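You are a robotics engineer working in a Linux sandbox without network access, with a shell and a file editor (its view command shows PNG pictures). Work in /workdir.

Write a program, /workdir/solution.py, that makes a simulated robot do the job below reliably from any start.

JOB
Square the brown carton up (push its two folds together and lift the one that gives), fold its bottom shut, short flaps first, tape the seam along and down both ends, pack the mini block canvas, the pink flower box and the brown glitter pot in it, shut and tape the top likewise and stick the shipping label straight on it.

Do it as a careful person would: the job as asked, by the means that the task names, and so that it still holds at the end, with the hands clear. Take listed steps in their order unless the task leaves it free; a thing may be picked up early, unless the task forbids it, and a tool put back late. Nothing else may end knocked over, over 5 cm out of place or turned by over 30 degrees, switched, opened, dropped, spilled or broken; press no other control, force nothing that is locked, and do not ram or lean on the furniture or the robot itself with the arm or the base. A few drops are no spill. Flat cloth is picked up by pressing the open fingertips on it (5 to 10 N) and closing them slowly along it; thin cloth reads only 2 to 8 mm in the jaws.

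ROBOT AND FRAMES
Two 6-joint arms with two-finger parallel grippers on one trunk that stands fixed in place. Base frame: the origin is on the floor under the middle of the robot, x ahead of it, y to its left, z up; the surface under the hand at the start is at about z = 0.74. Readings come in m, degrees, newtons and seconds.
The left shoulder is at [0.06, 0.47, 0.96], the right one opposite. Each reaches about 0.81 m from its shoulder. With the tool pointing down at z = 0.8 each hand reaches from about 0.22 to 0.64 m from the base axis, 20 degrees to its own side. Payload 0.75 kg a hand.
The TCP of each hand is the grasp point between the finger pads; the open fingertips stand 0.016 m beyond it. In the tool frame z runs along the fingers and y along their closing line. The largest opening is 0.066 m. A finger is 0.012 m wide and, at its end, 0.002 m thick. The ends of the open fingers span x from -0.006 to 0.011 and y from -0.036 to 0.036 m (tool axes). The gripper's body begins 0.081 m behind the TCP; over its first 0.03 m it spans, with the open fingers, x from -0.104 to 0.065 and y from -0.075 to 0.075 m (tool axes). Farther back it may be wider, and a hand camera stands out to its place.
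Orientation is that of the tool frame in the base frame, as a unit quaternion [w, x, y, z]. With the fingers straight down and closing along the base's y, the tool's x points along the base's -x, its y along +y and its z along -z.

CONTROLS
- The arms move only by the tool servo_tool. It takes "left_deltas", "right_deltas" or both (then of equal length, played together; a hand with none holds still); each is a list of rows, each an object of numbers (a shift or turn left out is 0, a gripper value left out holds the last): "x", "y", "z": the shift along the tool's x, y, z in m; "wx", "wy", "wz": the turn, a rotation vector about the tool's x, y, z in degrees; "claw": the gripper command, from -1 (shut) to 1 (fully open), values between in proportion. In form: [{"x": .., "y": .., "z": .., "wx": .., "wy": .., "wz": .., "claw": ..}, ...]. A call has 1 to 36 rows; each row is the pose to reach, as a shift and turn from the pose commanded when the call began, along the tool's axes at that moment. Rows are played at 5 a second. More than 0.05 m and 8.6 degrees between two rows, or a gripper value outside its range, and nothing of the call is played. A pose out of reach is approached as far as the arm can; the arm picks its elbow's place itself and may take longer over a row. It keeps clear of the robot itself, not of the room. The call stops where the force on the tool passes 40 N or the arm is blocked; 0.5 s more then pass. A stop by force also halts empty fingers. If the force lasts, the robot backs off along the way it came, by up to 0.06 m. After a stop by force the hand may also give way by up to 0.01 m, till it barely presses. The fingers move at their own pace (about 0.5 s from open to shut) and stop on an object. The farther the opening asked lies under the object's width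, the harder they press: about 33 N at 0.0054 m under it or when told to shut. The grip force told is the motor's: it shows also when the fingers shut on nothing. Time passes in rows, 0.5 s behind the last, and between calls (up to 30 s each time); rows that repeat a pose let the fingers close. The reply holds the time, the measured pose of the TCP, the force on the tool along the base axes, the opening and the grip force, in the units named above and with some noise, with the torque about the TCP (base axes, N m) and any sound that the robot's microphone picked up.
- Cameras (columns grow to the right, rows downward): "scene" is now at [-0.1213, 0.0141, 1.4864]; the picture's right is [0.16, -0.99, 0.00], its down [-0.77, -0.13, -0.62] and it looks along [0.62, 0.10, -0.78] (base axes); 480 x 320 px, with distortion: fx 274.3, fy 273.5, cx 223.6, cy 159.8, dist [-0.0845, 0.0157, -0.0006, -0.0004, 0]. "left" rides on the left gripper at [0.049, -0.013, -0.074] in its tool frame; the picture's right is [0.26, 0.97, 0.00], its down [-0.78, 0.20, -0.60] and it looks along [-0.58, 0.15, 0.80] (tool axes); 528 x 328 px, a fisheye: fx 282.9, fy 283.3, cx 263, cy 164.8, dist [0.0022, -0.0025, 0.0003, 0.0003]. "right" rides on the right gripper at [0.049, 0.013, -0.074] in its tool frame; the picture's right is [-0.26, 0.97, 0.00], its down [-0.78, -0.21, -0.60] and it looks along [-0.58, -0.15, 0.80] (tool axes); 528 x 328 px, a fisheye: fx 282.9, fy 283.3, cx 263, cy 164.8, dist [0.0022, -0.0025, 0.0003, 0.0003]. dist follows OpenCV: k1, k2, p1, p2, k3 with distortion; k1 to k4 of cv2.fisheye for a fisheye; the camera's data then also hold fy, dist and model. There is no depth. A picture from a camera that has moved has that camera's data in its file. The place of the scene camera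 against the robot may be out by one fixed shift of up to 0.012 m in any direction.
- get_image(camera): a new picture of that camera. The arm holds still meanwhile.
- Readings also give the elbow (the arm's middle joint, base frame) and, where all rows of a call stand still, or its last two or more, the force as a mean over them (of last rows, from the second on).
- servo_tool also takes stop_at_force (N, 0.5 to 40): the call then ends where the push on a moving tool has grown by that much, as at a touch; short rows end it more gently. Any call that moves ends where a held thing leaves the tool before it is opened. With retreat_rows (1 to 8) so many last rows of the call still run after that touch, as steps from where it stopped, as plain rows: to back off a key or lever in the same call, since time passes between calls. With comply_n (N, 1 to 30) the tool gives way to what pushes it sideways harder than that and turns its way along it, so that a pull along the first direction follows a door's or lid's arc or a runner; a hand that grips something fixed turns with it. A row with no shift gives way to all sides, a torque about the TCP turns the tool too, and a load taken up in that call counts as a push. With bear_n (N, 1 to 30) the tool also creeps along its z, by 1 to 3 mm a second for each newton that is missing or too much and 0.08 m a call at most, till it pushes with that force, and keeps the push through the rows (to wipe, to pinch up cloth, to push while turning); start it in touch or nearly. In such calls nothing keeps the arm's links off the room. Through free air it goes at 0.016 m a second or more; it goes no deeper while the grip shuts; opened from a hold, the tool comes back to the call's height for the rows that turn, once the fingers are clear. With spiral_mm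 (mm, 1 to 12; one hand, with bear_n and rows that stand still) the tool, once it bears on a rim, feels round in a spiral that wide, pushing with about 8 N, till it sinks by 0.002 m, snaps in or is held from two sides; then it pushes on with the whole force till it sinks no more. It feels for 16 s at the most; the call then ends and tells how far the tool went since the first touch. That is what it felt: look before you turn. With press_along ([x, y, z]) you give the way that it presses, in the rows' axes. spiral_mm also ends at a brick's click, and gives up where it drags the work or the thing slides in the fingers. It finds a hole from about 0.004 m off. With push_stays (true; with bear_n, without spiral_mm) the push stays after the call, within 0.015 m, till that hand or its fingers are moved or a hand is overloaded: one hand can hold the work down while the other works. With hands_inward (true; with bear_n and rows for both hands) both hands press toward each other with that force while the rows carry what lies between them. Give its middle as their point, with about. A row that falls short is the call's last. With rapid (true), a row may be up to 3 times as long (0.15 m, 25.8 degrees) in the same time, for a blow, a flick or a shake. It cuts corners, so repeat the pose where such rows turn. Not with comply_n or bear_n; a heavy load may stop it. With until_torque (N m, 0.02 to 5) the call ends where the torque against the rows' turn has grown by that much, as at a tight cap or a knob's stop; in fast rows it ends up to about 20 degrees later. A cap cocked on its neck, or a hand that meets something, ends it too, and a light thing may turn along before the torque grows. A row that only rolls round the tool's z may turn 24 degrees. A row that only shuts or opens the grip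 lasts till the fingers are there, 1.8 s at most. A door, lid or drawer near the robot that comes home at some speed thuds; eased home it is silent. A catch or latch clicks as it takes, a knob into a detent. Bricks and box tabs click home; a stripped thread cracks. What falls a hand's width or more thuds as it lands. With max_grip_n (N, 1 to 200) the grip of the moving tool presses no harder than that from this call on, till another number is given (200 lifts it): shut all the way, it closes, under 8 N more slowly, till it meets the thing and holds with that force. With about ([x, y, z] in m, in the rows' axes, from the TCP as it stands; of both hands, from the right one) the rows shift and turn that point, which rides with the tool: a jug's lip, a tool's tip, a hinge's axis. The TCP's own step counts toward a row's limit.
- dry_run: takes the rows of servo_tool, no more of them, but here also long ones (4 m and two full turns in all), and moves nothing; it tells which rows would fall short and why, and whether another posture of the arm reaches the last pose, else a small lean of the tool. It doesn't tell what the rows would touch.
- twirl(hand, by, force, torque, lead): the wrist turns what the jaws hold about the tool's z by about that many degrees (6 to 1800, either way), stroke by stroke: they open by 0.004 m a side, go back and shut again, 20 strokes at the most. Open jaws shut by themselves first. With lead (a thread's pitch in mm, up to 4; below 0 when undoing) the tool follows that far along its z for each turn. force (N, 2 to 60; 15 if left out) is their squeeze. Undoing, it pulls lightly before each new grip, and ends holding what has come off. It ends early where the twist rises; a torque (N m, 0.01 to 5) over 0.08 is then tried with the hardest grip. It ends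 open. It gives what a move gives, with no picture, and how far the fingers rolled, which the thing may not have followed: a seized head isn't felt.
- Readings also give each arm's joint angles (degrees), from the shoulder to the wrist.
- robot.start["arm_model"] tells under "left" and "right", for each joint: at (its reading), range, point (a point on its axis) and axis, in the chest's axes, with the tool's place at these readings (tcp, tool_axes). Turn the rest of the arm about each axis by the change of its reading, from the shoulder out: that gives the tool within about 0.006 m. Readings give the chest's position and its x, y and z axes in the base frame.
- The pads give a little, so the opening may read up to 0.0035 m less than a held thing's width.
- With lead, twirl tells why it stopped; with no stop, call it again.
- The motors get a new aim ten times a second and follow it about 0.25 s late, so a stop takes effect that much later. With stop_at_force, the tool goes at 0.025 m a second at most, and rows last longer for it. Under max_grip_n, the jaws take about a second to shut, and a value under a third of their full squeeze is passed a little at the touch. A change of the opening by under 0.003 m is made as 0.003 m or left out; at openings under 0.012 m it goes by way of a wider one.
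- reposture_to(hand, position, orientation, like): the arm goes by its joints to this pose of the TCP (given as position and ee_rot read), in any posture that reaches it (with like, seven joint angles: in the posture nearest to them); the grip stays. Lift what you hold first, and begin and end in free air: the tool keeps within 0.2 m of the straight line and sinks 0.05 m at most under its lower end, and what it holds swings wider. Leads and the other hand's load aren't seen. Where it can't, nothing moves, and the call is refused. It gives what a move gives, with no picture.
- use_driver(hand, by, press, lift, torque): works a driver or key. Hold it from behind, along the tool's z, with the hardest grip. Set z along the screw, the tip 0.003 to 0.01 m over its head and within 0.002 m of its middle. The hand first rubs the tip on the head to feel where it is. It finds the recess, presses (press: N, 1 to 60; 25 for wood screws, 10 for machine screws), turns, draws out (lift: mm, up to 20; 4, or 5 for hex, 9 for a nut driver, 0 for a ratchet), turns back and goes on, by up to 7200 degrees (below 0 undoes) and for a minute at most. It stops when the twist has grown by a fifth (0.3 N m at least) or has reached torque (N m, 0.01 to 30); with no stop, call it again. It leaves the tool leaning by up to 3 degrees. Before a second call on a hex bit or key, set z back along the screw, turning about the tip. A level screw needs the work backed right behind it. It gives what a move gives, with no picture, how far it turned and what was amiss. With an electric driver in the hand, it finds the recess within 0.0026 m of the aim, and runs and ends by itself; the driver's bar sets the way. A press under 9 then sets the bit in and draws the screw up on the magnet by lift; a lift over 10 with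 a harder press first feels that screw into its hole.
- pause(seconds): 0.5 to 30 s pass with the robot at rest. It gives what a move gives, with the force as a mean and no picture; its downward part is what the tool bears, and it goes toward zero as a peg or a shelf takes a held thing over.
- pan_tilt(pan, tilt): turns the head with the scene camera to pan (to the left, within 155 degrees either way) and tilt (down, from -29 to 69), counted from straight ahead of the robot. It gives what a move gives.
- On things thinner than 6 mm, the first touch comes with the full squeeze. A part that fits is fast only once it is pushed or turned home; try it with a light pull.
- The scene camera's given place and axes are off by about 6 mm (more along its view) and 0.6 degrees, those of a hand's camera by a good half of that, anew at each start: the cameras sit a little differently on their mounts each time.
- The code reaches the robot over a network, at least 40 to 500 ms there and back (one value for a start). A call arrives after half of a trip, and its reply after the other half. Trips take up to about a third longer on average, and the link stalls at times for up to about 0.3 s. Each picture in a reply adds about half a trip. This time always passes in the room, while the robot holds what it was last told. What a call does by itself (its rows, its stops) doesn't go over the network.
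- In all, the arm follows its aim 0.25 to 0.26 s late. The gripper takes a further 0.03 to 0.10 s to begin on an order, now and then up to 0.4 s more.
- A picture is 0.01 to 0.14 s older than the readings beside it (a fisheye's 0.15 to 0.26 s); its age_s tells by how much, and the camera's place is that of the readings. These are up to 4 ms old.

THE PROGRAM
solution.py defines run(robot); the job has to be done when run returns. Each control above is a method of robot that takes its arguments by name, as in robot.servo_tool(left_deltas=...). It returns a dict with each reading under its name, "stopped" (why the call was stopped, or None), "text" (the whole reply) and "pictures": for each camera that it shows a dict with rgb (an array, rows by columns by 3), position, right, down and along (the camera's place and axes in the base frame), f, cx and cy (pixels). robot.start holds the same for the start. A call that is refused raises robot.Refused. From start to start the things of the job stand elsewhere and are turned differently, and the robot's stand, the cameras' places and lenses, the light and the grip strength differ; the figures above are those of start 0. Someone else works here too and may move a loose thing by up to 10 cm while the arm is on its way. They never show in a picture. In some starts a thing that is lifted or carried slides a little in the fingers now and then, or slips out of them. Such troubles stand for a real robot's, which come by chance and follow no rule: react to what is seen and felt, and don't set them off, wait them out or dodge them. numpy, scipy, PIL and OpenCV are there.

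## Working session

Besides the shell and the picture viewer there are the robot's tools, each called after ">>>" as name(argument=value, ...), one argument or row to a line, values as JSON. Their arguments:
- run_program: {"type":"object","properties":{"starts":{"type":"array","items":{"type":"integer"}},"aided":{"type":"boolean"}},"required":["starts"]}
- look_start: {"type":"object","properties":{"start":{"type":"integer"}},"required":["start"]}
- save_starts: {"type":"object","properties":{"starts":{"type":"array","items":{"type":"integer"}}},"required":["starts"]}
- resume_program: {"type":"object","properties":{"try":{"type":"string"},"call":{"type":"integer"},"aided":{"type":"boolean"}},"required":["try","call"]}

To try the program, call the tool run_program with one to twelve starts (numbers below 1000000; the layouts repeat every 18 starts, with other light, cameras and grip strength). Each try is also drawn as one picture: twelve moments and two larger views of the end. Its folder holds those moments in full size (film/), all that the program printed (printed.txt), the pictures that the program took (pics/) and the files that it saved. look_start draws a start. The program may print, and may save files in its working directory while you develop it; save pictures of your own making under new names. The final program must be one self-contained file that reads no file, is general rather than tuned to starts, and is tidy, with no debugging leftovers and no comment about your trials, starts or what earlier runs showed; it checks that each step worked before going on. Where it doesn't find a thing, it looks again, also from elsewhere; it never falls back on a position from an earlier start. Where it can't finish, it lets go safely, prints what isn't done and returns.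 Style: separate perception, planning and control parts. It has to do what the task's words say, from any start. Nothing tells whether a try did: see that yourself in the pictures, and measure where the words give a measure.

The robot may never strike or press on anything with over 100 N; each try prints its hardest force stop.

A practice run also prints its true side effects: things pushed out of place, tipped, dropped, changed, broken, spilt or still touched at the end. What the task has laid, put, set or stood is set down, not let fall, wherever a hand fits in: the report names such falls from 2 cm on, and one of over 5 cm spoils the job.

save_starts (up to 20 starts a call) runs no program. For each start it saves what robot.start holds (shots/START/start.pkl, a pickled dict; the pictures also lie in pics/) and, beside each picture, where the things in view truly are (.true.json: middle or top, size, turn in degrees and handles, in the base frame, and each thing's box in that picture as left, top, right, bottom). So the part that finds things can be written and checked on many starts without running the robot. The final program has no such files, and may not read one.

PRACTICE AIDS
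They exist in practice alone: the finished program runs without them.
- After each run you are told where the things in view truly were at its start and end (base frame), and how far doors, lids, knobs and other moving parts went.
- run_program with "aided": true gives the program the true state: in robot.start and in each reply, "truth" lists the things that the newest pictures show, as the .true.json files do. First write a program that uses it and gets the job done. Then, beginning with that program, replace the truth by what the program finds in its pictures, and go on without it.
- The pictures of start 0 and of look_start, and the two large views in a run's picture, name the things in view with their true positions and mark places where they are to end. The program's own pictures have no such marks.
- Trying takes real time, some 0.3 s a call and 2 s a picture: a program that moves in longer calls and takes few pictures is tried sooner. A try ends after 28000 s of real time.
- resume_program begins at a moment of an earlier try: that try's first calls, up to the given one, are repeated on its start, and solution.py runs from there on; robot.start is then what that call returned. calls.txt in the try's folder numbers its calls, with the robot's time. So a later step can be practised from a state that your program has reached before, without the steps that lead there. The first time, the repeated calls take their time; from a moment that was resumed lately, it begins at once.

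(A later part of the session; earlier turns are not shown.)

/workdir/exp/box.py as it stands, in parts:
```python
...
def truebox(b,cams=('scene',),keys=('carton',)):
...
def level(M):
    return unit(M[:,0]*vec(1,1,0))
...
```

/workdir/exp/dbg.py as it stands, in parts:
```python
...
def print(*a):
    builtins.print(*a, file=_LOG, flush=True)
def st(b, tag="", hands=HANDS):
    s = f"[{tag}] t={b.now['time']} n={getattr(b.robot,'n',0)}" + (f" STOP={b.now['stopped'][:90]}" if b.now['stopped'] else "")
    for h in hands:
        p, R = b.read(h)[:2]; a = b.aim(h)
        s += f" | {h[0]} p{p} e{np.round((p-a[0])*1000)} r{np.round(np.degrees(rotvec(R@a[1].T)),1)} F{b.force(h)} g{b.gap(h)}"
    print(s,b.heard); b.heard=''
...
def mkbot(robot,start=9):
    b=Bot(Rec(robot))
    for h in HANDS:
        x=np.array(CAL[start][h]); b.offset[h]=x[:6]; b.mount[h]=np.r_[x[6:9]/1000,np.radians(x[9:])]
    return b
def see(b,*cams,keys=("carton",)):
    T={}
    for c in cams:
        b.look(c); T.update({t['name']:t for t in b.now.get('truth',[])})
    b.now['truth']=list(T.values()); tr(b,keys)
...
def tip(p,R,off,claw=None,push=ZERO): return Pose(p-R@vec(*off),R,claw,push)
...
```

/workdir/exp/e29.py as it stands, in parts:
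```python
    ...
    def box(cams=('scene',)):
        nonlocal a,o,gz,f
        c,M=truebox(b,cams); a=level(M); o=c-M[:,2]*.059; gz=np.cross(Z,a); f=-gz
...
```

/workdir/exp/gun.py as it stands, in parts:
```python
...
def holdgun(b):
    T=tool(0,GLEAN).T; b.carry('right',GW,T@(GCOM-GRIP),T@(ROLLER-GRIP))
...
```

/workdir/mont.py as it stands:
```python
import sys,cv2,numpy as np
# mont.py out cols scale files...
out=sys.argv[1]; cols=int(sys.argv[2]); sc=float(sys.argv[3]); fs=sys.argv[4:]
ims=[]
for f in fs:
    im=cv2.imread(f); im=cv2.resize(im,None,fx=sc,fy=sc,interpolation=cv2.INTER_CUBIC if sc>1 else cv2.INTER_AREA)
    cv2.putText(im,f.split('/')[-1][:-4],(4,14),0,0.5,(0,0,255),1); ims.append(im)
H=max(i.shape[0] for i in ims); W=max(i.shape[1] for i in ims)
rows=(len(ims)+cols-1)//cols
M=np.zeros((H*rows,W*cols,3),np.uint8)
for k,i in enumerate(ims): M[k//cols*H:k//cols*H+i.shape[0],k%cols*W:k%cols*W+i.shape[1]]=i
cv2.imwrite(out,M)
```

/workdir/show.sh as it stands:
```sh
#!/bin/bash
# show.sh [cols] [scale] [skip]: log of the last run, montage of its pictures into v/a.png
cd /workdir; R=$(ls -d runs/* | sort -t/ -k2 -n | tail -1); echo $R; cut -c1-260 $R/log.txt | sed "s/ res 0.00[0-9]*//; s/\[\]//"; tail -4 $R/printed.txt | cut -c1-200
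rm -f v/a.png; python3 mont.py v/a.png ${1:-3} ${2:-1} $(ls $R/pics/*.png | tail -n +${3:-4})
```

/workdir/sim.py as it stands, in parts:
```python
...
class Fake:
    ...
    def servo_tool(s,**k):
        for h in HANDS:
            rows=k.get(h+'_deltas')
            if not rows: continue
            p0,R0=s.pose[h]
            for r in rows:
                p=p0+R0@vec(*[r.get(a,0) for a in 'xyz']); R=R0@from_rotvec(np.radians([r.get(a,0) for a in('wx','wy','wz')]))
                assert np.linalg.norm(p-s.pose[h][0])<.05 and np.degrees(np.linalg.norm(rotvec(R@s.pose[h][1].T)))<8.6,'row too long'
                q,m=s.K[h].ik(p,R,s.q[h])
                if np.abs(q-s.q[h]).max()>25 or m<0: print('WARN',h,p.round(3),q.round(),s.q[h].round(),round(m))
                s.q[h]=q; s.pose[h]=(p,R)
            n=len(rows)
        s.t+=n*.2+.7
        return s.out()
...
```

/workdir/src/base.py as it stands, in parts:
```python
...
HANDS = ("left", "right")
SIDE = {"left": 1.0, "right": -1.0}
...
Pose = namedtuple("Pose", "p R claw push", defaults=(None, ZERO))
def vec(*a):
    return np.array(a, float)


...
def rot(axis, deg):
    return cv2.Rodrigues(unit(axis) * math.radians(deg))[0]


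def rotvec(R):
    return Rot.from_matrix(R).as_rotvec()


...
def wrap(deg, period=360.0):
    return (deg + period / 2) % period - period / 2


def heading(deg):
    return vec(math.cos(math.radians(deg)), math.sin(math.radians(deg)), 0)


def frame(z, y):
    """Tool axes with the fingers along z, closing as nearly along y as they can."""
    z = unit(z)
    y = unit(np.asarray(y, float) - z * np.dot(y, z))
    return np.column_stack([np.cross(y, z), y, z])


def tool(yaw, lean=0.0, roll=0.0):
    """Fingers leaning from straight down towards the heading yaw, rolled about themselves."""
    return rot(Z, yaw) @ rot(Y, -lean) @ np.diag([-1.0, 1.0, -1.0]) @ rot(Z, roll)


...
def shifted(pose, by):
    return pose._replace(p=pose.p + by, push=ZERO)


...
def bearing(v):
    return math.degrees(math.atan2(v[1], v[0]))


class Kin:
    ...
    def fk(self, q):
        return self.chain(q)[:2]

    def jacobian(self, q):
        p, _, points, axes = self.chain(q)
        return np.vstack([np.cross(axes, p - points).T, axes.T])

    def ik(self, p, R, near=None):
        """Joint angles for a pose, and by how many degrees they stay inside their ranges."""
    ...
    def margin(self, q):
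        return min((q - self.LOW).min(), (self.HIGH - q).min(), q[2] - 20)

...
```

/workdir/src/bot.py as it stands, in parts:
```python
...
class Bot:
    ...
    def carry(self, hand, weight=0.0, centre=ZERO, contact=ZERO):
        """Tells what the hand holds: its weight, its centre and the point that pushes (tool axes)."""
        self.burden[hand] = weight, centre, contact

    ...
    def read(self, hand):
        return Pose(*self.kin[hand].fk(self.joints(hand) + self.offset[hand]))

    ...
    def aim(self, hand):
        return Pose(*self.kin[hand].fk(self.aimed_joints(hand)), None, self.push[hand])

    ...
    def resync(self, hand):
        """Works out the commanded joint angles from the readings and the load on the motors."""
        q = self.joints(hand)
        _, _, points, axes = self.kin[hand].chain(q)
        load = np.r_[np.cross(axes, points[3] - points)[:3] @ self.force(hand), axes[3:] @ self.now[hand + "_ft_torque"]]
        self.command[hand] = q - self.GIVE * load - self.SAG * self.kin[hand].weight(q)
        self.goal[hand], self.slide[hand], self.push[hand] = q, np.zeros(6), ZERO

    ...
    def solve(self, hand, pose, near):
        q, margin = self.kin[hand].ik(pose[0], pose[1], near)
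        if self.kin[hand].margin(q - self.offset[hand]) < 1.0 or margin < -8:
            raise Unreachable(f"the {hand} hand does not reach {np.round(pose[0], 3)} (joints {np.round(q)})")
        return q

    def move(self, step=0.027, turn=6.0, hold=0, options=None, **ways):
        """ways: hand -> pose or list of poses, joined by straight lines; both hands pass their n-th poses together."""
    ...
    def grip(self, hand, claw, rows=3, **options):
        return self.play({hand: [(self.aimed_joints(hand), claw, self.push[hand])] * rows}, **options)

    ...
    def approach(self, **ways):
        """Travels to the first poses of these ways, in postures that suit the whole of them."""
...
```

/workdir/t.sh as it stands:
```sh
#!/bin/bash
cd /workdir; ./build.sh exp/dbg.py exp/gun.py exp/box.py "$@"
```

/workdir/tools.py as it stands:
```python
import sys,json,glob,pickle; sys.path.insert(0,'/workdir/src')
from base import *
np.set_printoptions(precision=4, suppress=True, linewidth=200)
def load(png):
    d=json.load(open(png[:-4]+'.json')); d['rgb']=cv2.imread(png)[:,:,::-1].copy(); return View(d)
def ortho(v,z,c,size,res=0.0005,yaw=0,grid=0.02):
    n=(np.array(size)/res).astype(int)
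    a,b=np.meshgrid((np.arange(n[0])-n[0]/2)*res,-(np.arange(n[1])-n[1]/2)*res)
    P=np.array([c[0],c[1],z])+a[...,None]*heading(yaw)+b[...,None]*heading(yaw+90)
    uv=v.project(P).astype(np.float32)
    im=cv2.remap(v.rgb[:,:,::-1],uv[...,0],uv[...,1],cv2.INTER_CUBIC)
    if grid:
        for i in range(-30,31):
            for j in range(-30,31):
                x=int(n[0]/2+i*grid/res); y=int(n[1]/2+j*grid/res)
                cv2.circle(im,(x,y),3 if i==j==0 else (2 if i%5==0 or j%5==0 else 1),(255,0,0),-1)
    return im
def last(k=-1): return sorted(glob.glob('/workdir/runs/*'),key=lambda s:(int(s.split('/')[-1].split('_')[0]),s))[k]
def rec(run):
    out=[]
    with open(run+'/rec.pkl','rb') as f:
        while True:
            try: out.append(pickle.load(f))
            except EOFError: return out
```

```bash
cd /workdir && cat >> exp/box.py <<'E'
def park(b,*hands):
    P={'left':Pose(vec(.30,.22,.98),tool(-45,25),1),'right':Pose(vec(.36,-.46,1.0),tool(0,20),1)}
    b.approach(**{h:[P[h]] for h in hands})
def putgun(b,c=vec(.464,-.511,.769),yaw=10):
    G=rot(Z,yaw); h=c+G@GRIP; R=tool(yaw,GLEAN); holdgun(b)
    b.approach(right=[Pose(h+Z*.14,R),Pose(h,R)]); st(b,'over',['right'])
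    b.move(right=Pose(h+Z*.02,R),step=.02); b.carry('right'); b.move(right=Pose(h,R),step=.006,hold=2); st(b,'down',['right'])
    b.grip('right',.6,3); b.move(right=Pose(h+Z*.12,R)); see(b,'right',keys=('gun',))
def hug2(c,M,at,side,off,force,x,pitch):
    a=M[:,0]*side; t=math.radians(pitch); z=-a*math.cos(t)+x*math.sin(t); R=frame(z,np.cross(z,x))
    return Pose(c+M@vec(0,*at)+a*(.1135+off)-R@vec(.002,0,.016),R,1,-a*force)
def flip(b,goal,ga):
    c,M=truebox(b); a=level(M); M=np.column_stack([a,np.cross(-Z,a),-Z]); c=vec(c[0],c[1],.8755)
    P=lambda c,M,t,off,F=0: {h:hug2(c,M,(0,0),SIDE[h],off,F,-M[:,2],np.interp(t,[0,.5,1],[-25,17 if h=='right' else 0,30])) for h in HANDS}
    dy=wrap(bearing(ga)-bearing(a)); S=(-.004,7)
    way=[P(c+Z*.08,M,0,.05),P(c,M,0,.02),P(c,M,0,0),P(c,M,0,*S)]
    for t in np.linspace(0,1,19):
        Mt=rot(Z,dy*t-(bearing(a)+dy*t-98)*math.sin(math.pi*t))@rot(a,180*t)@M; ct=c+(goal-c)*t; ct[2]=.74+.03+.0835*abs(Mt[2,1])+max(-.1355*Mt[2,2],.059*Mt[2,2])
        way.append(P(ct,Mt,t,*S))
    ct[2]=.799; b.expect=(ct,Mt); way+=[P(ct,Mt,1,*S),P(ct,Mt,1,0),P(ct,Mt,1,.02),P(ct+Z*.12,Mt,1,.04)]
    W=lambda i,j: {h:[w[h] for w in way[i:j]] for h in HANDS}
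    b.approach(**W(0,99)); st(b,'appr')
    b.move(**W(1,2),hold=1); b.move(**W(2,4),step=.006,hold=2); st(b,'hug'); truebox(b)
    b.move(**W(4,5),step=.01); b.move(**W(5,14),step=.02,turn=5,hold=2); st(b,'half'); truebox(b)
    b.move(**W(14,23),step=.02,turn=5,hold=2); st(b,'turned'); truebox(b)
    b.move(**W(23,24),step=.006,hold=2); st(b,'set')
    b.move(**W(24,26),step=.008); b.move(**W(26,27)); st(b,'free'); truebox(b)
E
cat > exp/e30.py <<'E'
def run(robot):
    b=mkbot(robot); robot=b.robot; holdgun(b); b.resync('right')
    b.expect=(vec(.378,-.179,.8755),np.column_stack([heading(116),np.cross(-Z,heading(116)),-Z]))
    b.move(left=shifted(b.aim('left'),vec(-.02,.06,.05))); park(b,'left')
    putgun(b)
    flip(b,vec(.39,-.20,0),heading(112))
    park(b,'left','right'); truebox(b)
E
./t.sh exp/e30.py && python3 sim.py runs/061_start9 126
```

```text
left [64,14,115,-1,-15,-179] [64,29,110,0,-25,-180] [64,32,105,0,-22,-180] [64,32,104,0,-21,-180] [64,28,104,-1,-17,-180] [59,28,104,-30,-22,-145] [56,29,103,-44,-30,-126] [53,31,101,-50,-38,-113] [51,34,100,-52,-45,-104] [50,37,98,-51,-50,-96] [49,41,97,-49,-55,-89] [49,44,96,-45,-58,-83] [50,48,96,-41,-60,-77] [51,51,95,-36,-62,-71] [52,49,98,-31,-59,-63] [54,46,100,-25,-56,-56] [56,44,101,-20,-51,-49] [58,42,102,-14,-45,-42] [60,40,101,-9,-39,-35] [61,39,100,-6,-32,-27] [62,39,99,-5,-26,-18] [62,39,97,-10,-20,-4] [61,40,94,-23,-16,19] [61,45,94,-19,-19,14] [61,44,95,-18,-20,14] [61,42,100,-17,-23,12] [60,23,105,-41,-10,37]
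left [64,14,115,179,15,1] [64,29,110,180,25,0] [64,32,105,180,22,0] [64,32,104,180,21,0] [64,28,104,179,17,0] [59,28,104,150,22,35] [56,29,103,136,30,54] [53,31,101,130,38,67] [51,34,100,128,45,76] [50,37,98,129,50,84] [49,41,97,131,55,91] [49,44,96,135,58,97] [50,48,96,139,60,103] [51,51,95,144,62,109] [52,49,98,149,59,117] [54,46,100,155,56,124] [56,44,101,160,51,131] [58,42,102,166,45,138] [60,40,101,171,39,145] [61,39,100,174,32,153] [62,39,99,175,26,162] [62,39,97,170,20,176] [61,40,94,157,16,199] [61,45,94,161,19,194] [61,44,95,162,20,194] [61,42,100,163,23,192] [60,23,105,139,10,217]
right [-4,32,85,53,102,52] [-1,38,92,54,92,43] [2,37,94,56,90,43] [2,37,95,56,90,43] [2,33,94,56,92,46] [1,34,95,58,96,56] [-1,34,97,62,99,64] [-2,34,100,66,100,72] [-3,35,105,70,100,78] [-5,35,110,75,99,83] [-6,36,115,79,98,88] [-7,38,119,83,96,93] [-7,39,123,87,93,97] [-8,41,127,91,90,102] [-8,37,128,91,86,114] [-8,33,129,90,83,127] [-7,30,128,87,80,141] [-7,28,126,83,77,155] [-6,28,122,78,76,168] [-5,29,117,72,75,182] [-4,31,112,66,76,195] [-2,34,105,60,79,208] [-1,39,98,54,82,220] [-1,43,97,54,80,217] [-1,43,97,54,81,217] [-3,44,94,52,83,217] [-6,31,91,50,94,229]
right [-4,32,85,-127,-102,-128] [-1,38,92,-126,-92,-137] [2,37,94,-124,-90,-137] [2,37,95,-124,-90,-137] [2,33,94,-124,-92,-134] [1,34,95,-122,-96,-124] [-1,34,97,-118,-99,-116] [-2,34,100,-114,-100,-108] [-3,35,105,-110,-100,-102] [-5,35,110,-105,-99,-97] [-6,36,115,-101,-98,-92] [-7,38,119,-97,-96,-87] [-7,39,123,-93,-93,-83] [-8,41,127,-89,-90,-78] [-8,37,128,-89,-86,-66] [-8,33,129,-90,-83,-53] [-7,30,128,-93,-80,-39] [-7,28,126,-97,-77,-25] [-6,28,122,-102,-76,-12] [-5,29,117,-108,-75,2] [-4,31,112,-114,-76,15] [-2,34,105,-120,-79,28] [-1,39,98,-126,-82,40] [-1,43,97,-126,-80,37] [-1,43,97,-126,-81,37] [-3,44,94,-128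,-83,37] [-6,31,91,-130,-94,49]Traceback (most recent call last):
  File "/workdir/sim.py", line 42, in <module>
    runpy.run_path('/workdir/solution.py')['run'](f); print('ok',round(f.t),'s')
    ~~~~~~~~~~~~~~~~~~~~~~~~~~~~~~~~~~~~~~~~~~~~~^^^
  File "/workdir/solution.py", line 689, in run
    flip(b,vec(.39,-.20,0),heading(112))
    ~~~~^^^^^^^^^^^^^^^^^^^^^^^^^^^^^^^^
  File "/workdir/solution.py", line 676, in flip
    b.approach(**W(0,99)); st(b,'appr')
    ~~~~~~~~~~^^^^^^^^^^^
  File "/workdir/solution.py", line 478, in _appr
    try: return _approach(self,**ways)
                ~~~~~~~~~^^^^^^^^^^^^^
  File "/workdir/solution.py", line 405, in approach
    raise Unreachable(f"the {h} hand cannot go its way from {np.round(poses[0][0], 3)} ({margin:.0f})")
<run_path>.Unreachable: the left hand cannot go its way from [ 0.3   -0.018  0.96 ] (-6)
```

```bash
cd /workdir && python3 - <<'E'
s=open('exp/box.py').read()
s=s.replace("-M[:,2],np.interp(t,[0,.5,1],[-25,17 if h=='right' else 0,30]))","rot(M[:,0],25 if h=='left' else 0)@-M[:,2],np.interp(t,[0,.2,.5,1],[-35,-5,22,30] if h=='right' else [-20,-10,0,30]))")
open('exp/box.py','w').write(s)
E
./t.sh exp/e30.py && python3 sim.py runs/061_start9 126
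```

```text
WARN left [0.345 0.056 0.965] [  56.    7.  119. -141.    1.   39.] [ 55.   6. 119. -50.   2. -48.] 34
WARN left [0.343 0.049 0.964] [  56.    7.  119. -184.    2.   78.] [  56.    7.  119. -141.    1.   39.] -9
WARN left [0.341 0.043 0.964] [  56.    8.  118. -192.    4.   82.] [  56.    7.  119. -184.    2.   78.] -17
WARN left [0.339 0.036 0.963] [  57.    9.  118. -195.    6.   81.] [  56.    8.  118. -192.    4.   82.] -20
WARN left [0.337 0.03  0.962] [  57.   10.  118. -197.    8.   78.] [  57.    9.  118. -195.    6.   81.] -22
WARN left [0.335 0.024 0.962] [  57.   11.  118. -198.   10.   76.] [  57.   10.  118. -197.    8.   78.] -23
WARN left [0.332 0.018 0.961] [  58.   11.  117. -199.   12.   72.] [  57.   11.  118. -198.   10.   76.] -24
WARN left [0.329 0.012 0.96 ] [  58.   12.  117. -200.   14.   69.] [  58.   11.  117. -199.   12.   72.] -25
WARN left [0.326 0.006 0.96 ] [  58.   13.  117. -201.   16.   66.] [  58.   12.  117. -200.   14.   69.] -26
WARN left [0.322 0.    0.959] [  58.   14.  117. -202.   17.   63.] [  58.   13.  117. -201.   16.   66.] -27
WARN left [ 0.318 -0.006  0.958] [  59.   15.  117. -203.   19.   60.] [  58.   14.  117. -202.   17.   63.] -28
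WARN left [ 0.314 -0.011  0.957] [  59.   15.  116. -204.   21.   57.] [  59.   15.  117. -203.   19.   60.] -29
WARN left [ 0.309 -0.017  0.956] [  59.   16.  116. -205.   23.   54.] [  59.   15.  116. -204.   21.   57.] -30
WARN left [ 0.303 -0.022  0.955] [  60.   17.  116. -207.   25.   51.] [  59.   16.  116. -205.   23.   54.] -32
WARN left [ 0.297 -0.027  0.954] [  60.   18.  116. -208.   27.   48.] [  60.   17.  116. -207.   25.   51.] -33
WARN left [ 0.291 -0.032  0.952] [  60.   19.  116. -210.   29.   45.] [  60.   18.  116. -208.   27.   48.] -35
WARN left [ 0.294 -0.039  0.932] [  60.   23.  115. -207.   31.   43.] [  60.   19.  116. -210.   29.   45.] -32
WARN left [ 0.297 -0.046  0.912] [  61.   26.  113. -205.   33.   41.] [  60.   23.  115. -207.   31.   43.] -30
WARN left [ 0.3   -0.052  0.891] [  61.   30.  111. -204.   35.   39.] [  61.   26.  113. -205.   33.   41.] -29
WARN left [ 0.303 -0.059  0.871] [  61.   34.  109. -203.   37.   38.] [  61.   30.  111. -204.   35.   39.] -28
WARN left [ 0.303 -0.059  0.871] [  61.   34.  109. -203.   37.   38.] [  61.   34.  109. -203.   37.   38.] -28
WARN left [ 0.305 -0.063  0.87 ] [  61.   35.  108. -203.   36.   38.] [  61.   34.  109. -203.   37.   38.] -28
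WARN left [ 0.307 -0.067  0.87 ] [  61.   35.  107. -204.   36.   39.] [  61.   35.  108. -203.   36.   38.] -29
WARN left [ 0.309 -0.072  0.87 ] [  61.   36.  106. -204.   35.   39.] [  61.   35.  107. -204.   36.   39.] -29
WARN left [ 0.311 -0.076  0.87 ] [  61.   36.  104. -204.   34.   40.] [  61.   36.  106. -204.   35.   39.] -29
WARN left [ 0.312 -0.079  0.872] [  61.   37.  104. -204.   34.   40.] [  61.   36.  104. -204.   34.   40.] -29
WARN left [ 0.314 -0.081  0.875] [  61.   37.  103. -204.   34.   40.] [  61.   37.  104. -204.   34.   40.] -29
WARN left [ 0.315 -0.083  0.877] [  61.   37.  103. -204.   34.   40.] [  61.   37.  103. -204.   34.   40.] -29
WARN left [ 0.315 -0.083  0.877] [  61.   37.  103. -204.   34.   40.] [  61.   37.  103. -204.   34.   40.] -29
WARN left [ 0.315 -0.083  0.877] [  61.   37.  103. -204.   34.   40.] [  61.   37.  103. -204.   34.   40.] -29
WARN left [ 0.316 -0.084  0.904] [  61.   34.  103. -205.   33.   41.] [  61.   37.  103. -204.   34.   40.] -30
WARN left [ 0.316 -0.083  0.913] [  61.   32.  103. -206.   32.   42.] [  61.   34.  103. -205.   33.   41.] -31
WARN left [ 0.316 -0.083  0.924] [  61.   31.  103. -207.   30.   43.] [  61.   32.  103. -206.   32.   42.] -32
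WARN left [ 0.32  -0.082  0.922] [  60.   32.  103. -211.   33.   49.] [  61.   31.  103. -207.   30.   43.] -36
WARN left [ 0.322 -0.08   0.916] [  59.   33.  102. -214.   35.   54.] [  60.   32.  103. -211.   33.   49.] -39
WARN left [ 0.323 -0.08   0.918] [  58.   33.  102. -217.   37.   59.] [  59.   33.  102. -214.   35.   54.] -42
WARN left [ 0.325 -0.079  0.92 ] [  57.   34.  102. -219.   39.   64.] [  58.   33.  102. -217.   37.   59.] -44
WARN left [ 0.327 -0.079  0.921] [  56.   34.  101. -221.   41.   68.] [  57.   34.  102. -219.   39.   64.] -46
WARN left [ 0.328 -0.079  0.923] [  55.   35.  101. -222.   43.   72.] [  56.   34.  101. -221.   41.   68.] -47
WARN left [ 0.33  -0.079  0.924] [  55.   35.  100. -223.   44.   75.] [  55.   35.  101. -222.   43.   72.] -48
WARN left [ 0.331 -0.078  0.924] [  54.   36.  100. -224.   46.   79.] [  55.   35.  100. -223.   44.   75.] -49
WARN left [ 0.332 -0.078  0.925] [  54.   37.  100. -225.   48.   82.] [  54.   36.  100. -224.   46.   79.] -50
WARN left [ 0.333 -0.079  0.924] [  53.   37.   99. -225.   49.   85.] [  54.   37.  100. -225.   48.   82.] -50
WARN left [ 0.335 -0.079  0.923] [  53.   38.   99. -225.   51.   89.] [  53.   37.   99. -225.   49.   85.] -50
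WARN left [ 0.336 -0.079  0.922] [  53.   39.   98. -226.   52.   92.] [  53.   38.   99. -225.   51.   89.] -51
WARN left [ 0.337 -0.079  0.919] [  52.   40.   98. -226.   53.   95.] [  53.   39.   98. -226.   52.   92.] -51
WARN left [ 0.338 -0.079  0.917] [  52.   41.   97. -226.   54.   98.] [  52.   40.   98. -226.   53.   95.] -51
WARN left [ 0.339 -0.079  0.915] [  52.   41.   97. -226.   55.  101.] [  52.   41.   97. -226.   54.   98.] -51
WARN left [ 0.34  -0.08   0.911] [  52.   42.   96. -226.   56.  104.] [  52.   41.   97. -226.   55.  101.] -51
WARN left [ 0.341 -0.08   0.907] [  52.   43.   96. -225.   57.  107.] [  52.   42.   96. -226.   56.  104.] -50
WARN left [ 0.342 -0.081  0.904] [  52.   44.   95. -225.   58.  110.] [  52.   43.   96. -225.   57.  107.] -50
WARN left [ 0.342 -0.081  0.899] [  52.   45.   95. -224.   58.  112.] [  52.   44.   95. -225.   58.  110.] -49
WARN left [ 0.343 -0.081  0.894] [  52.   46.   95. -224.   59.  115.] [  52.   45.   95. -224.   58.  112.] -49
WARN left [ 0.343 -0.082  0.889] [  52.   47.   94. -223.   60.  118.] [  52.   46.   95. -224.   59.  115.] -48
WARN left [ 0.343 -0.083  0.883] [  52.   48.   94. -222.   60.  120.] [  52.   47.   94. -223.   60.  118.] -47
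WARN left [ 0.342 -0.084  0.876] [  52.   49.   94. -222.   60.  123.] [  52.   48.   94. -222.   60.  120.] -47
WARN left [ 0.341 -0.085  0.87 ] [  53.   50.   93. -221.   61.  125.] [  52.   49.   94. -222.   60.  123.] -46
WARN left [ 0.341 -0.085  0.863] [  53.   51.   93. -220.   61.  128.] [  53.   50.   93. -221.   61.  125.] -45
WARN left [ 0.341 -0.086  0.856] [  53.   52.   93. -219.   61.  130.] [  53.   51.   93. -220.   61.  128.] -44
WARN left [ 0.341 -0.086  0.849] [  53.   53.   93. -218.   61.  133.] [  53.   52.   93. -219.   61.  130.] -43
WARN left [ 0.341 -0.086  0.849] [  53.   53.   93. -218.   61.  133.] [  53.   53.   93. -218.   61.  133.] -43
WARN left [ 0.341 -0.086  0.849] [  53.   53.   93. -218.   61.  133.] [  53.   53.   93. -218.   61.  133.] -43
WARN left [ 0.342 -0.087  0.867] [  54.   50.   94. -217.   60.  136.] [  53.   53.   93. -218.   61.  133.] -42
WARN left [ 0.342 -0.088  0.87 ] [  54.   49.   95. -216.   59.  139.] [  54.   50.   94. -217.   60.  136.] -41
WARN left [ 0.341 -0.088  0.874] [  55.   48.   95. -214.   57.  142.] [  54.   49.   95. -216.   59.  139.] -39
WARN left [ 0.341 -0.089  0.876] [  55.   47.   96. -213.   56.  144.] [  55.   48.   95. -214.   57.  142.] -38
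WARN left [ 0.341 -0.089  0.879] [  55.   46.   96. -212.   54.  147.] [  55.   47.   96. -213.   56.  144.] -37
WARN left [ 0.341 -0.09   0.882] [  56.   45.   97. -211.   52.  150.] [  55.   46.   96. -212.   54.  147.] -36
WARN left [ 0.34  -0.091  0.883] [  56.   44.   97. -210.   51.  153.] [  56.   45.   97. -211.   52.  150.] -35
WARN left [ 0.34  -0.091  0.885] [  57.   43.   98. -209.   49.  156.] [  56.   44.   97. -210.   51.  153.] -34
WARN left [ 0.34  -0.092  0.887] [  57.   42.   98. -209.   47.  159.] [  57.   43.   98. -209.   49.  156.] -34
WARN left [ 0.339 -0.093  0.888] [  58.   42.   98. -208.   45.  163.] [  57.   42.   98. -209.   47.  159.] -33
WARN left [ 0.339 -0.093  0.888] [  58.   41.   98. -208.   43.  166.] [  58.   42.   98. -208.   45.  163.] -33
WARN left [ 0.339 -0.094  0.89 ] [  58.   40.   98. -207.   41.  169.] [  58.   41.   98. -208.   43.  166.] -32
WARN left [ 0.339 -0.096  0.891] [  58.   40.   97. -208.   39.  173.] [  58.   40.   98. -207.   41.  169.] -33
WARN left [ 0.34  -0.098  0.893] [  59.   40.   97. -208.   37.  177.] [  58.   40.   97. -208.   39.  173.] -33
WARN left [ 0.339 -0.098  0.893] [  59.   39.   97. -209.   35.  181.] [  59.   40.   97. -208.   37.  177.] -34
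WARN left [ 0.339 -0.099  0.891] [  59.   39.   96. -210.   33.  185.] [  59.   39.   97. -209.   35.  181.] -35
WARN left [ 0.339 -0.1    0.89 ] [  59.   39.   96. -211.   32.  190.] [  59.   39.   96. -210.   33.  185.] -36
WARN left [ 0.339 -0.1    0.888] [  59.   39.   95. -213.   30.  195.] [  59.   39.   96. -211.   32.  190.] -38
WARN left [ 0.339 -0.1    0.88 ] [  59.   39.   95. -215.   29.  201.] [  59.   39.   95. -213.   30.  195.] -40
WARN left [ 0.339 -0.1    0.869] [  59.   40.   94. -217.   28.  206.] [  59.   39.   95. -215.   29.  201.] -42
WARN left [ 0.339 -0.099  0.861] [  59.   41.   93. -220.   27.  212.] [  59.   40.   94. -217.   28.  206.] -45
WARN left [ 0.34  -0.099  0.857] [  58.   41.   93. -224.   26.  219.] [  59.   41.   93. -220.   27.  212.] -49
WARN left [ 0.341 -0.099  0.854] [  58.   42.   92. -227.   26.  225.] [  58.   41.   93. -224.   26.  219.] -52
WARN left [ 0.341 -0.099  0.85 ] [  58.   42.   91. -231.   25.  232.] [  58.   42.   92. -227.   26.  225.] -57
WARN left [ 0.341 -0.1    0.846] [  57.   43.   91. -234.   26.  238.] [  58.   42.   91. -231.   25.  232.] -63
WARN left [ 0.341 -0.1    0.841] [  57.   44.   90. -237.   27.  244.] [  57.   43.   91. -234.   26.  238.] -69
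WARN left [ 0.341 -0.101  0.836] [  57.   45.   89. -240.   27.  250.] [  57.   44.   90. -237.   27.  244.] -75
WARN left [ 0.341 -0.101  0.836] [  57.   45.   89. -240.   27.  250.] [  57.   45.   89. -240.   27.  250.] -75
WARN left [ 0.341 -0.101  0.836] [  57.   45.   89. -240.   27.  250.] [  57.   45.   89. -240.   27.  250.] -75
WARN left [ 0.341 -0.101  0.831] [  57.   45.   89. -239.   28.  248.] [  57.   45.   89. -240.   27.  250.] -73
WARN left [ 0.341 -0.101  0.825] [  57.   46.   89. -238.   28.  247.] [  57.   45.   89. -239.   28.  248.] -72
WARN left [ 0.341 -0.101  0.819] [  57.   47.   88. -237.   28.  246.] [  57.   46.   89. -238.   28.  247.] -71
WARN left [ 0.341 -0.101  0.813] [  57.   48.   88. -236.   29.  245.] [  57.   47.   88. -237.   28.  246.] -70
WARN left [ 0.341 -0.101  0.807] [  57.   49.   88. -235.   29.  244.] [  57.   48.   88. -236.   29.  245.] -69
WARN left [ 0.341 -0.101  0.807] [  57.   49.   88. -235.   29.  244.] [  57.   49.   88. -235.   29.  244.] -69
WARN left [ 0.341 -0.101  0.807] [  57.   49.   88. -235.   29.  244.] [  57.   49.   88. -235.   29.  244.] -69
WARN left [ 0.34  -0.097  0.809] [  56.   48.   89. -235.   29.  244.] [  57.   49.   88. -235.   29.  244.] -69
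WARN left [ 0.341 -0.095  0.814] [  56.   47.   90. -235.   29.  243.] [  56.   48.   89. -235.   29.  244.] -68
WARN left [ 0.341 -0.093  0.814] [  56.   47.   90. -235.   29.  243.] [  56.   47.   90. -235.   29.  243.] -68
WARN left [ 0.338 -0.086  0.814] [  56.   46.   92. -233.   30.  241.] [  56.   47.   90. -235.   29.  243.] -66
WARN left [ 0.336 -0.08   0.813] [  56.   45.   94. -232.   31.  240.] [  56.   46.   92. -233.   30.  241.] -65
WARN left [ 0.333 -0.074  0.813] [  56.   44.   96. -231.   32.  239.] [  56.   45.   94. -232.   31.  240.] -64
WARN left [ 0.332 -0.069  0.835] [  56.   40.   98. -234.   30.  242.] [  56.   44.   96. -231.   32.  239.] -67
WARN left [ 0.331 -0.065  0.859] [  55.   37.   99. -238.   29.  246.] [  56.   40.   98. -234.   30.  242.] -71
WARN left [ 0.329 -0.061  0.883] [  55.   33.  100. -242.   27.  251.] [  55.   37.   99. -238.   29.  246.] -76
WARN left [ 0.328 -0.057  0.907] [  55.   29.  101. -247.   26.  256.] [  55.   33.  100. -242.   27.  251.] -81
WARN left [ 0.327 -0.053  0.931] [  55.   26.  101. -253.   25.  263.] [  55.   29.  101. -247.   26.  256.] -88
WARN left [ 0.337 -0.049  0.939] [  55.   25.  102. -249.   23.  258.] [  55.   26.  101. -253.   25.  263.] -83
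WARN left [ 0.345 -0.043  0.946] [  55.   24.  103. -246.   21.  255.] [  55.   25.  102. -249.   23.  258.] -80
WARN left [ 0.353 -0.037  0.952] [  54.   22.  104. -243.   19.  251.] [  55.   24.  103. -246.   21.  255.] -76
WARN left [ 0.36  -0.029  0.958] [  54.   21.  104. -240.   16.  248.] [  54.   22.  104. -243.   19.  251.] -73
WARN left [ 0.367 -0.021  0.962] [  54.   20.  105. -238.   14.  245.] [  54.   21.  104. -240.   16.  248.] -70
WARN left [ 0.373 -0.012  0.967] [  54.   18.  106. -235.   12.  243.] [  54.   20.  105. -238.   14.  245.] -68
WARN left [ 0.378 -0.003  0.971] [  53.   17.  107. -233.    9.  240.] [  54.   18.  106. -235.   12.  243.] -65
WARN left [0.383 0.007 0.974] [  53.   16.  107. -231.    7.  237.] [  53.   17.  107. -233.    9.  240.] -62
WARN left [0.388 0.018 0.978] [  53.   14.  108. -226.    4.  232.] [  53.   16.  107. -231.    7.  237.] -57
WARN left [0.392 0.03  0.982] [  53.   13.  109. -206.    2.  211.] [  53.   14.  108. -226.    4.  232.] -36
WARN left [0.397 0.043 0.986] [  52.   11.  110. -268.   -2.  273.] [  53.   13.  109. -206.    2.  211.] -98
WARN left [0.401 0.057 0.99 ] [  52.    9.  111. -249.   -5.  254.] [  52.   11.  110. -268.   -2.  273.] -79
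WARN left [0.404 0.071 0.994] [  52.    8.  112. -244.   -8.  249.] [  52.    9.  111. -249.   -5.  254.] -74
WARN left [0.407 0.087 0.998] [  51.    6.  113. -242.  -11.  245.] [  52.    8.  112. -244.   -8.  249.] -70
WARN left [0.409 0.104 1.001] [  51.    4.  114. -239.  -14.  242.] [  51.    6.  113. -242.  -11.  245.] -67
WARN left [0.408 0.121 1.003] [  51.    2.  115. -235.  -17.  237.] [  51.    4.  114. -239.  -14.  242.] -62
WARN left [0.405 0.137 1.003] [  50.    0.  116. -230.  -21.  232.] [  51.    2.  115. -235.  -17.  237.] -57
WARN left [0.399 0.153 1.001] [  50.   -2.  117. -225.  -24.  227.] [  50.    0.  116. -230.  -21.  232.] -52
WARN left [0.39  0.167 0.998] [  50.   -4.  118. -219.  -27.  220.] [  50.   -2.  117. -225.  -24.  227.] -45
WARN right [ 0.563 -0.485  1.087] [ -0.  -4. 114. -56.   5.  32.] [ -0.  -2. 112. -22.  -2.  -5.] 64
WARN left [0.379 0.18  0.994] [  49.   -5.  119. -213.  -30.  213.] [  50.   -4.  118. -219.  -27.  220.] -38
WARN left [0.366 0.191 0.99 ] [  49.   -7.  120. -206.  -33.  206.] [  49.   -5.  119. -213.  -30.  213.] -31
WARN left [0.351 0.199 0.986] [  49.   -9.  121. -201.  -36.  200.] [  49.   -7.  120. -206.  -33.  206.] -26
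WARN left [0.336 0.206 0.983] [  49.  -11.  122. -195.  -39.  194.] [  49.   -9.  121. -201.  -36.  200.] -20
WARN left [0.32  0.212 0.981] [  48.  -12.  123. -189.  -42.  188.] [  49.  -11.  122. -195.  -39.  194.] -14
WARN left [0.303 0.215 0.979] [  48.  -14.  124. -184.  -45.  182.] [  48.  -12.  123. -189.  -42.  188.] -9
ok 60 s
```

```bash
cd /workdir && python3 - <<'E'
s=open('sim.py').read()
s=s.replace("""                q,m=s.K[h].ik(p,R,s.q[h])
                if np.abs(q-s.q[h]).max()>25 or m<0: print('WARN',h,p.round(3),q.round(),s.q[h].round(),round(m))
""","""                q=s.q[h].copy()
                for it in range(12):
                    pp,RR=s.K[h].fk(q); J=s.K[h].jacobian(q); e=np.r_[p-pp,rotvec(R@RR.T)]
                    q+=np.degrees(J.T@np.linalg.solve(J@J.T+np.eye(6)*.002,e))
                m=s.K[h].margin(q)
                if np.abs(q-s.q[h]).max()>25 or m<0:
                    s.warn=getattr(s,'warn',0)+1
                    if s.warn<4: print('WARN',h,p.round(3),q.round(),s.q[h].round(),round(m))
""")
open('sim.py','w').write(s)
E
python3 sim.py runs/061_start9 126 | tail
```

```text
ok 60 s
```

>>> resume_program(
  try="061_start9",
  call=126,
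  aided=true,
)

```text
start 9: the program ran to its end; ended at 292 s after 28 calls; force stops 0; side effects: none; picture: runs/062_start9/film.png
truly, at the start (base frame, m): brown carton middle [0.435, -0.09, 0.742], turned -90.0 degrees; mini block canvas middle [0.35, 0.1, 0.757], turned -87.0 degrees; brown carton inside top [0.385, -0.09, 0.823], turned -90.0 degrees; pink flower box middle [0.408, 0.21, 0.757], turned -159.0 degrees; brown glitter pot middle [0.517, 0.065, 0.76], turned 143.0 degrees; shipping label middle [0.545, 0.175, 0.815], turned -90.0 degrees; label feeder middle [0.571, 0.175, 0.777], turned -90.0 degrees; brown carton left bottom flap middle [0.343, -0.06, 0.748], turned to 0.0 degrees (shut 90.0, open 0.0); brown carton back bottom flap middle [0.339, -0.25, 0.751], turned to 0.0 degrees (shut 90.0, open 0.0); brown carton front bottom flap middle [0.339, -0.09, 0.742], turned to 0.0 degrees (shut 90.0, open 0.0); brown carton left wall middle [0.435, -0.06, 0.748], turned to 2.0 degrees (shut 90.0, open 0.0); brown carton back wall middle [0.435, -0.25, 0.751], turned to 178.0 degrees (shut 90.0, open 0.0); brown carton left top flap middle [0.527, -0.06, 0.748], turned to 0.0 degrees (shut 90.0, open 0.0); brown carton front top flap middle [0.531, -0.09, 0.742], turned to 0.0 degrees (shut 90.0, open 0.0); brown carton back top flap middle [0.531, -0.25, 0.751], turned to 0.0 degrees (shut 90.0, open 0.0)
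truly, at the end (base frame, m): brown carton middle [0.601, -0.074, 0.905], turned -90.0 degrees; mini block canvas middle [0.35, 0.1, 0.757], turned -87.0 degrees; brown carton inside top [0.651, -0.074, 0.824], turned -90.0 degrees; pink flower box middle [0.408, 0.21, 0.757], turned -159.0 degrees; brown glitter pot middle [0.517, 0.065, 0.76], turned 143.0 degrees; shipping label middle [0.545, 0.175, 0.815], turned -90.0 degrees; red tape gun middle [0.472, -0.516, 0.769], turned 9.0 degrees; brown carton left top flap middle [0.508, 0.036, 0.823], turned to 1.0 degrees (shut 90.0, open 0.0); label feeder middle [0.571, 0.175, 0.777], turned -90.0 degrees; brown carton right top flap middle [0.509, -0.186, 0.824], turned to 1.0 degrees (shut 90.0, open 0.0); brown carton front top flap middle [0.505, -0.074, 0.906], turned to -0.6 degrees (shut 90.0, open 0.0); brown carton left wall middle [0.601, 0.037, 0.823], turned to 89.3 degrees (shut 90.0, open 0.0); brown carton right wall middle [0.601, -0.187, 0.824], turned to 89.3 degrees (shut 90.0, open 0.0); brown carton back top flap middle [0.505, -0.076, 0.743], turned to 1.1 degrees (shut 90.0, open 0.0); brown carton left bottom flap middle [0.648, -0.003, 0.824], turned to 95.9 degrees (shut 90.0, open 0.0)
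truly, parts that move: brown carton left bottom flap turns from 90 (shut) to 0 (open) degrees: 0 at the start, 0 to 164.9 on the way, 95.9 at the end; brown carton back bottom flap turns from 90 (shut) to 0 (open) degrees: 0 at the start, 0 to 91 on the way, 90.7 at the end; brown carton front bottom flap turns from 90 (shut) to 0 (open) degrees: 0 at the start, 0 to 90.8 on the way, 90.6 at the end; brown carton left wall turns from 90 (shut) to 0 (open) degrees: 2 at the start, 2 to 135 on the way, 89.3 at the end; brown carton back wall turns from 90 (shut) to 0 (open) degrees: 178 at the start, 45 to 178 on the way, 90.7 at the end; brown carton left top flap turns from 90 (shut) to 0 (open) degrees: 0 at the start, -0.3 to 1.1 on the way, 1 at the end; brown carton front top flap turns from 90 (shut) to 0 (open) degrees: 0 at the start, -2 to 1.2 on the way, -0.6 at the end; brown carton back top flap turns from 90 (shut) to 0 (open) degrees: 0 at the start, 0 to 8.1 on the way, 1.1 at the end
```

```bash
cd /workdir && ./show.sh 3 1; ls runs/062_start9/film
```

```text
runs/062_start9
[over] t=239.6 n=4 | r p[ 0.427 -0.538  0.906] e[ 5. -3.  5.] r[-0.9 -1.   0.1] F[-0.2 -0.3  0.5] g0.0219 
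[down] t=244.5 n=6 | r p[ 0.424 -0.539  0.762] e[ 2. -4.  2.] r[-0.5 -0.2  0. ] F[-5.3  1.9  6.7] g0.0216 
    red tape gun@[0.472, -0.516, 0.769] y9.0 t0
    box [ 0.378 -0.179  0.876] a [-0.439  0.898 -0.   ] u [ 0.001  0.    -1.   ]  bBf=91 fBf=91 ftf=1 lBf=97 ltf=-0 lw=89 rtf=0 rw=89 
[appr] t=259.3 n=13 | l p[ 0.299 -0.018  0.955] e[-3. -1. -3.] r[ 0.5 -0.  -0.1] F[-4.2  6.5  2.6] g0.066 | r p[ 0.46  -0.34   0.964] e[ 3. -1.  1.] r[-0.6 -0.3  0.1] F[-10.3   0.3  -0.3] g0.0655 
[hug] t=263.4 n=15 | l p[ 0.321 -0.065  0.872] e[-4.  1. -6.] r[ 0.9 -0.3 -0.4] F[-12.   23.3   3.3] g0.066 | r p[ 0.437 -0.302  0.883] e[  4. -12.  -0.] r[-0.6 -0.8 -0.5] F[ 16.2 -11.5  -3.5] g0.0655 
    box [ 0.381 -0.183  0.876] a [-0.438  0.899 -0.001] u [ 0. -0. -1.]  bBf=91 btf=1 bw=91 fBf=91 ftf=1 lBf=97 ltf=-0 lw=89 rtf=0 rw=89 
[half] t=271.6 n=18 | l p[ 0.375 -0.06   0.858] e[11.  5.  4.] r[-1.1  0.1  1.3] F[-7.4 20.   9.9] g0.0653 | r p[ 0.397 -0.32   0.857] e[ 4. -7.  4.] r[ 0.1 -0.1 -0.3] F[  2.8 -10.2   5.9] g0.066 
    box [ 0.389 -0.191  0.876] a [-0.14   0.99  -0.001] u [ 0.    -0.001 -1.   ]  bBf=91 btf=1 bw=91 fBf=91 ftf=0 lBf=97 ltf=-0 lw=89 rtf=0 rw=89 
[turned] t=278.4 n=20 | l p[ 0.346 -0.084  0.834] e[-2.  1. -4.] r[ 0.3 -0.2 -0.2] F[-10.   17.8   4.9] g0.066 | r p[ 0.438 -0.324  0.839] e[  3. -11.   1.] r[-0.3 -0.4 -0.4] F[-4.5 -9.2  3.3] g0.0655 
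    box [ 0.396 -0.203  0.881] a [-0.385  0.923 -0.019] u [-0.023 -0.03  -0.999]  bBf=91 btf=1 bw=91 fBf=91 ftf=0 lBf=96 ltf=1 lw=89 rtf=1 rw=89 
[set] t=280.8 n=22 | l p[ 0.349 -0.088  0.809] e[ 1. -3.  1.] r[-0.7  0.1  0. ] F[-4.2  7.3  6. ] g0.066 | r p[ 0.433 -0.304  0.809] e[-3.  9.  0.] r[-0.3  0.2  2.2] F[-2.8 -1.2  3.3] g0.0655 
[free] t=284.4 n=24 | l p[ 0.332 -0.044  0.925] e[ 0. -0. -2.] r[-0.1  0.5  0.3] F[ 5.3 -8.5 -5.5] g0.066 | r p[ 0.453 -0.356  0.932] e[ 1. -2.  3.] r[-0.7 -0.4  0.3] F[ 1.2  0.5 -5.8] g0.0655 
    box [ 0.601 -0.075  0.823] a [-0.003  1.    -0.007] u [-1.    -0.003  0.001]  btf=1 bw=91 fBf=91 ftf=-1 lBf=96 ltf=1 lw=89 rtf=1 rw=89 
    box [ 0.601 -0.075  0.823] a [-0.003  1.    -0.006] u [-1.    -0.003 -0.   ]  btf=1 ftf=-1 lBf=96 ltf=1 lw=89 rtf=1 rw=89 
00_0s.png
01_18s.png
02_44s.png
03_64s.png
04_86s.png
05_111s.png
06_135s.png
07_173s.png
08_210s.png
09_249s.png
10_279s.png
11_292s.png
```

View /workdir/v/a.png

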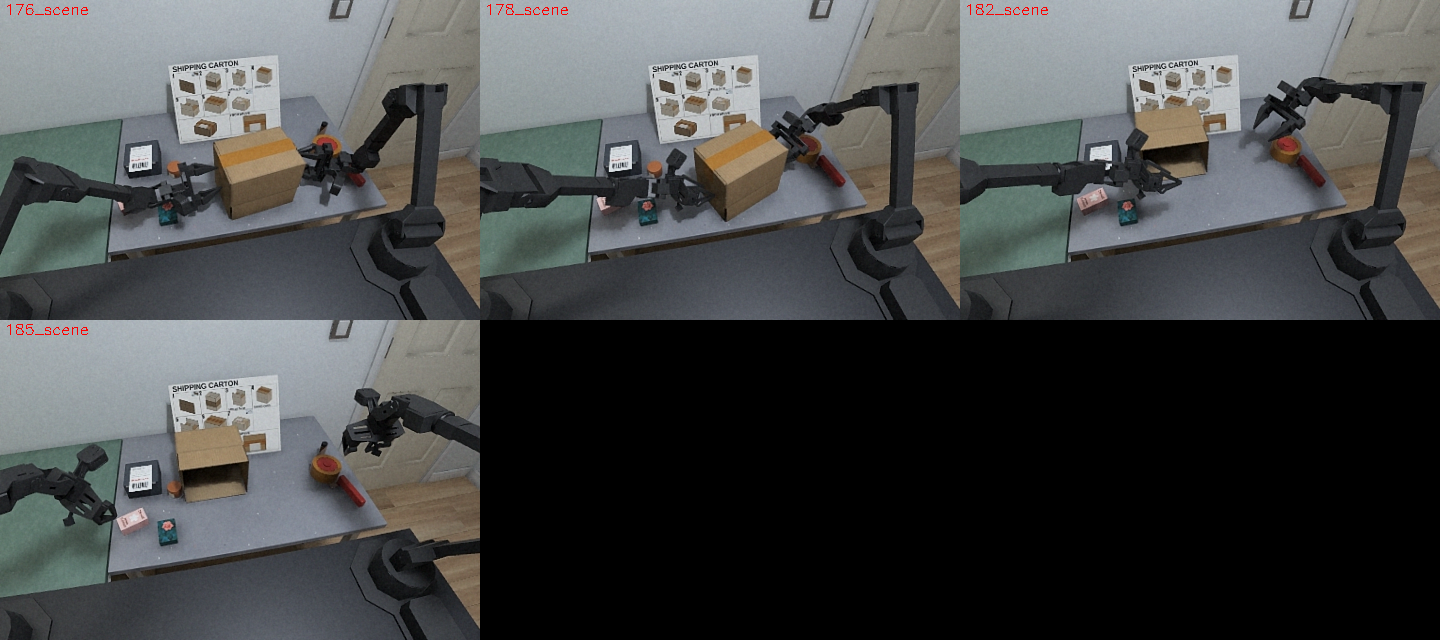

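```bash
cd /workdir && python3 - <<'E'
s=open('exp/box.py').read()
i=s.index("    P=lambda c,M,t,off,F=0"); j=s.index("    dy=wrap",i)
s=s[:i]+"""    def P(c,M,t,off,F=0):
        a=M[:,0]; L=hug2(c,M,(0,.012),1,off,F,rot(a,25)@-M[:,2],np.interp(t,[0,.2,.5,1],[-20,-10,0,25]))
        return dict(left=L,right=tip(c+M[:,2]*.012-a*(.1135+off),tool(bearing(a)-20,68),(.002,0,.014),-1,a*F))
"""+s[j:]
s=s.replace("ct[2]=.799; b.expect","ct[2]=.799; truebox(b); b.expect")
s=s.replace("b.move(**W(4,5),step=.01); b.move(**W(5,14),step=.02,turn=5,hold=2); st(b,'half'); truebox(b)","b.move(**W(4,5),step=.01); truebox(b); b.move(**W(5,9),step=.02,turn=5); truebox(b); b.move(**W(9,14),step=.02,turn=5,hold=2); st(b,'half'); truebox(b)")
s=s.replace("ct[2]=.799; truebox(b); b.expect","ct[2]=.799; b.expect")
open('exp/box.py','w').write(s)
E
cat runs/062_start9/calls.txt | sed -n 128,142p
cat > exp/e30.py <<'E'
def run(robot):
    b=mkbot(robot); robot=b.robot
    b.expect=(vec(.378,-.179,.8755),np.column_stack([heading(116),np.cross(-Z,heading(116)),-Z]))
    flip(b,vec(.39,-.20,0),heading(112))
    park(b,'left','right'); truebox(b)
E
./t.sh exp/e30.py && python3 sim.py runs/062_start9 9 | tail
```

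```text
128 233.3 s servo_tool
129 237.5 s servo_tool
130 239.6 s servo_tool
131 242.6 s servo_tool
132 244.5 s servo_tool
133 246.0 s servo_tool
134 248.7 s servo_tool
135 248.9 s get_image
136 249.2 s get_image
137 253.1 s servo_tool
138 256.9 s servo_tool
139 259.3 s servo_tool
140 260.9 s servo_tool
141 263.4 s servo_tool
142 263.6 s get_image
ok 35 s
```

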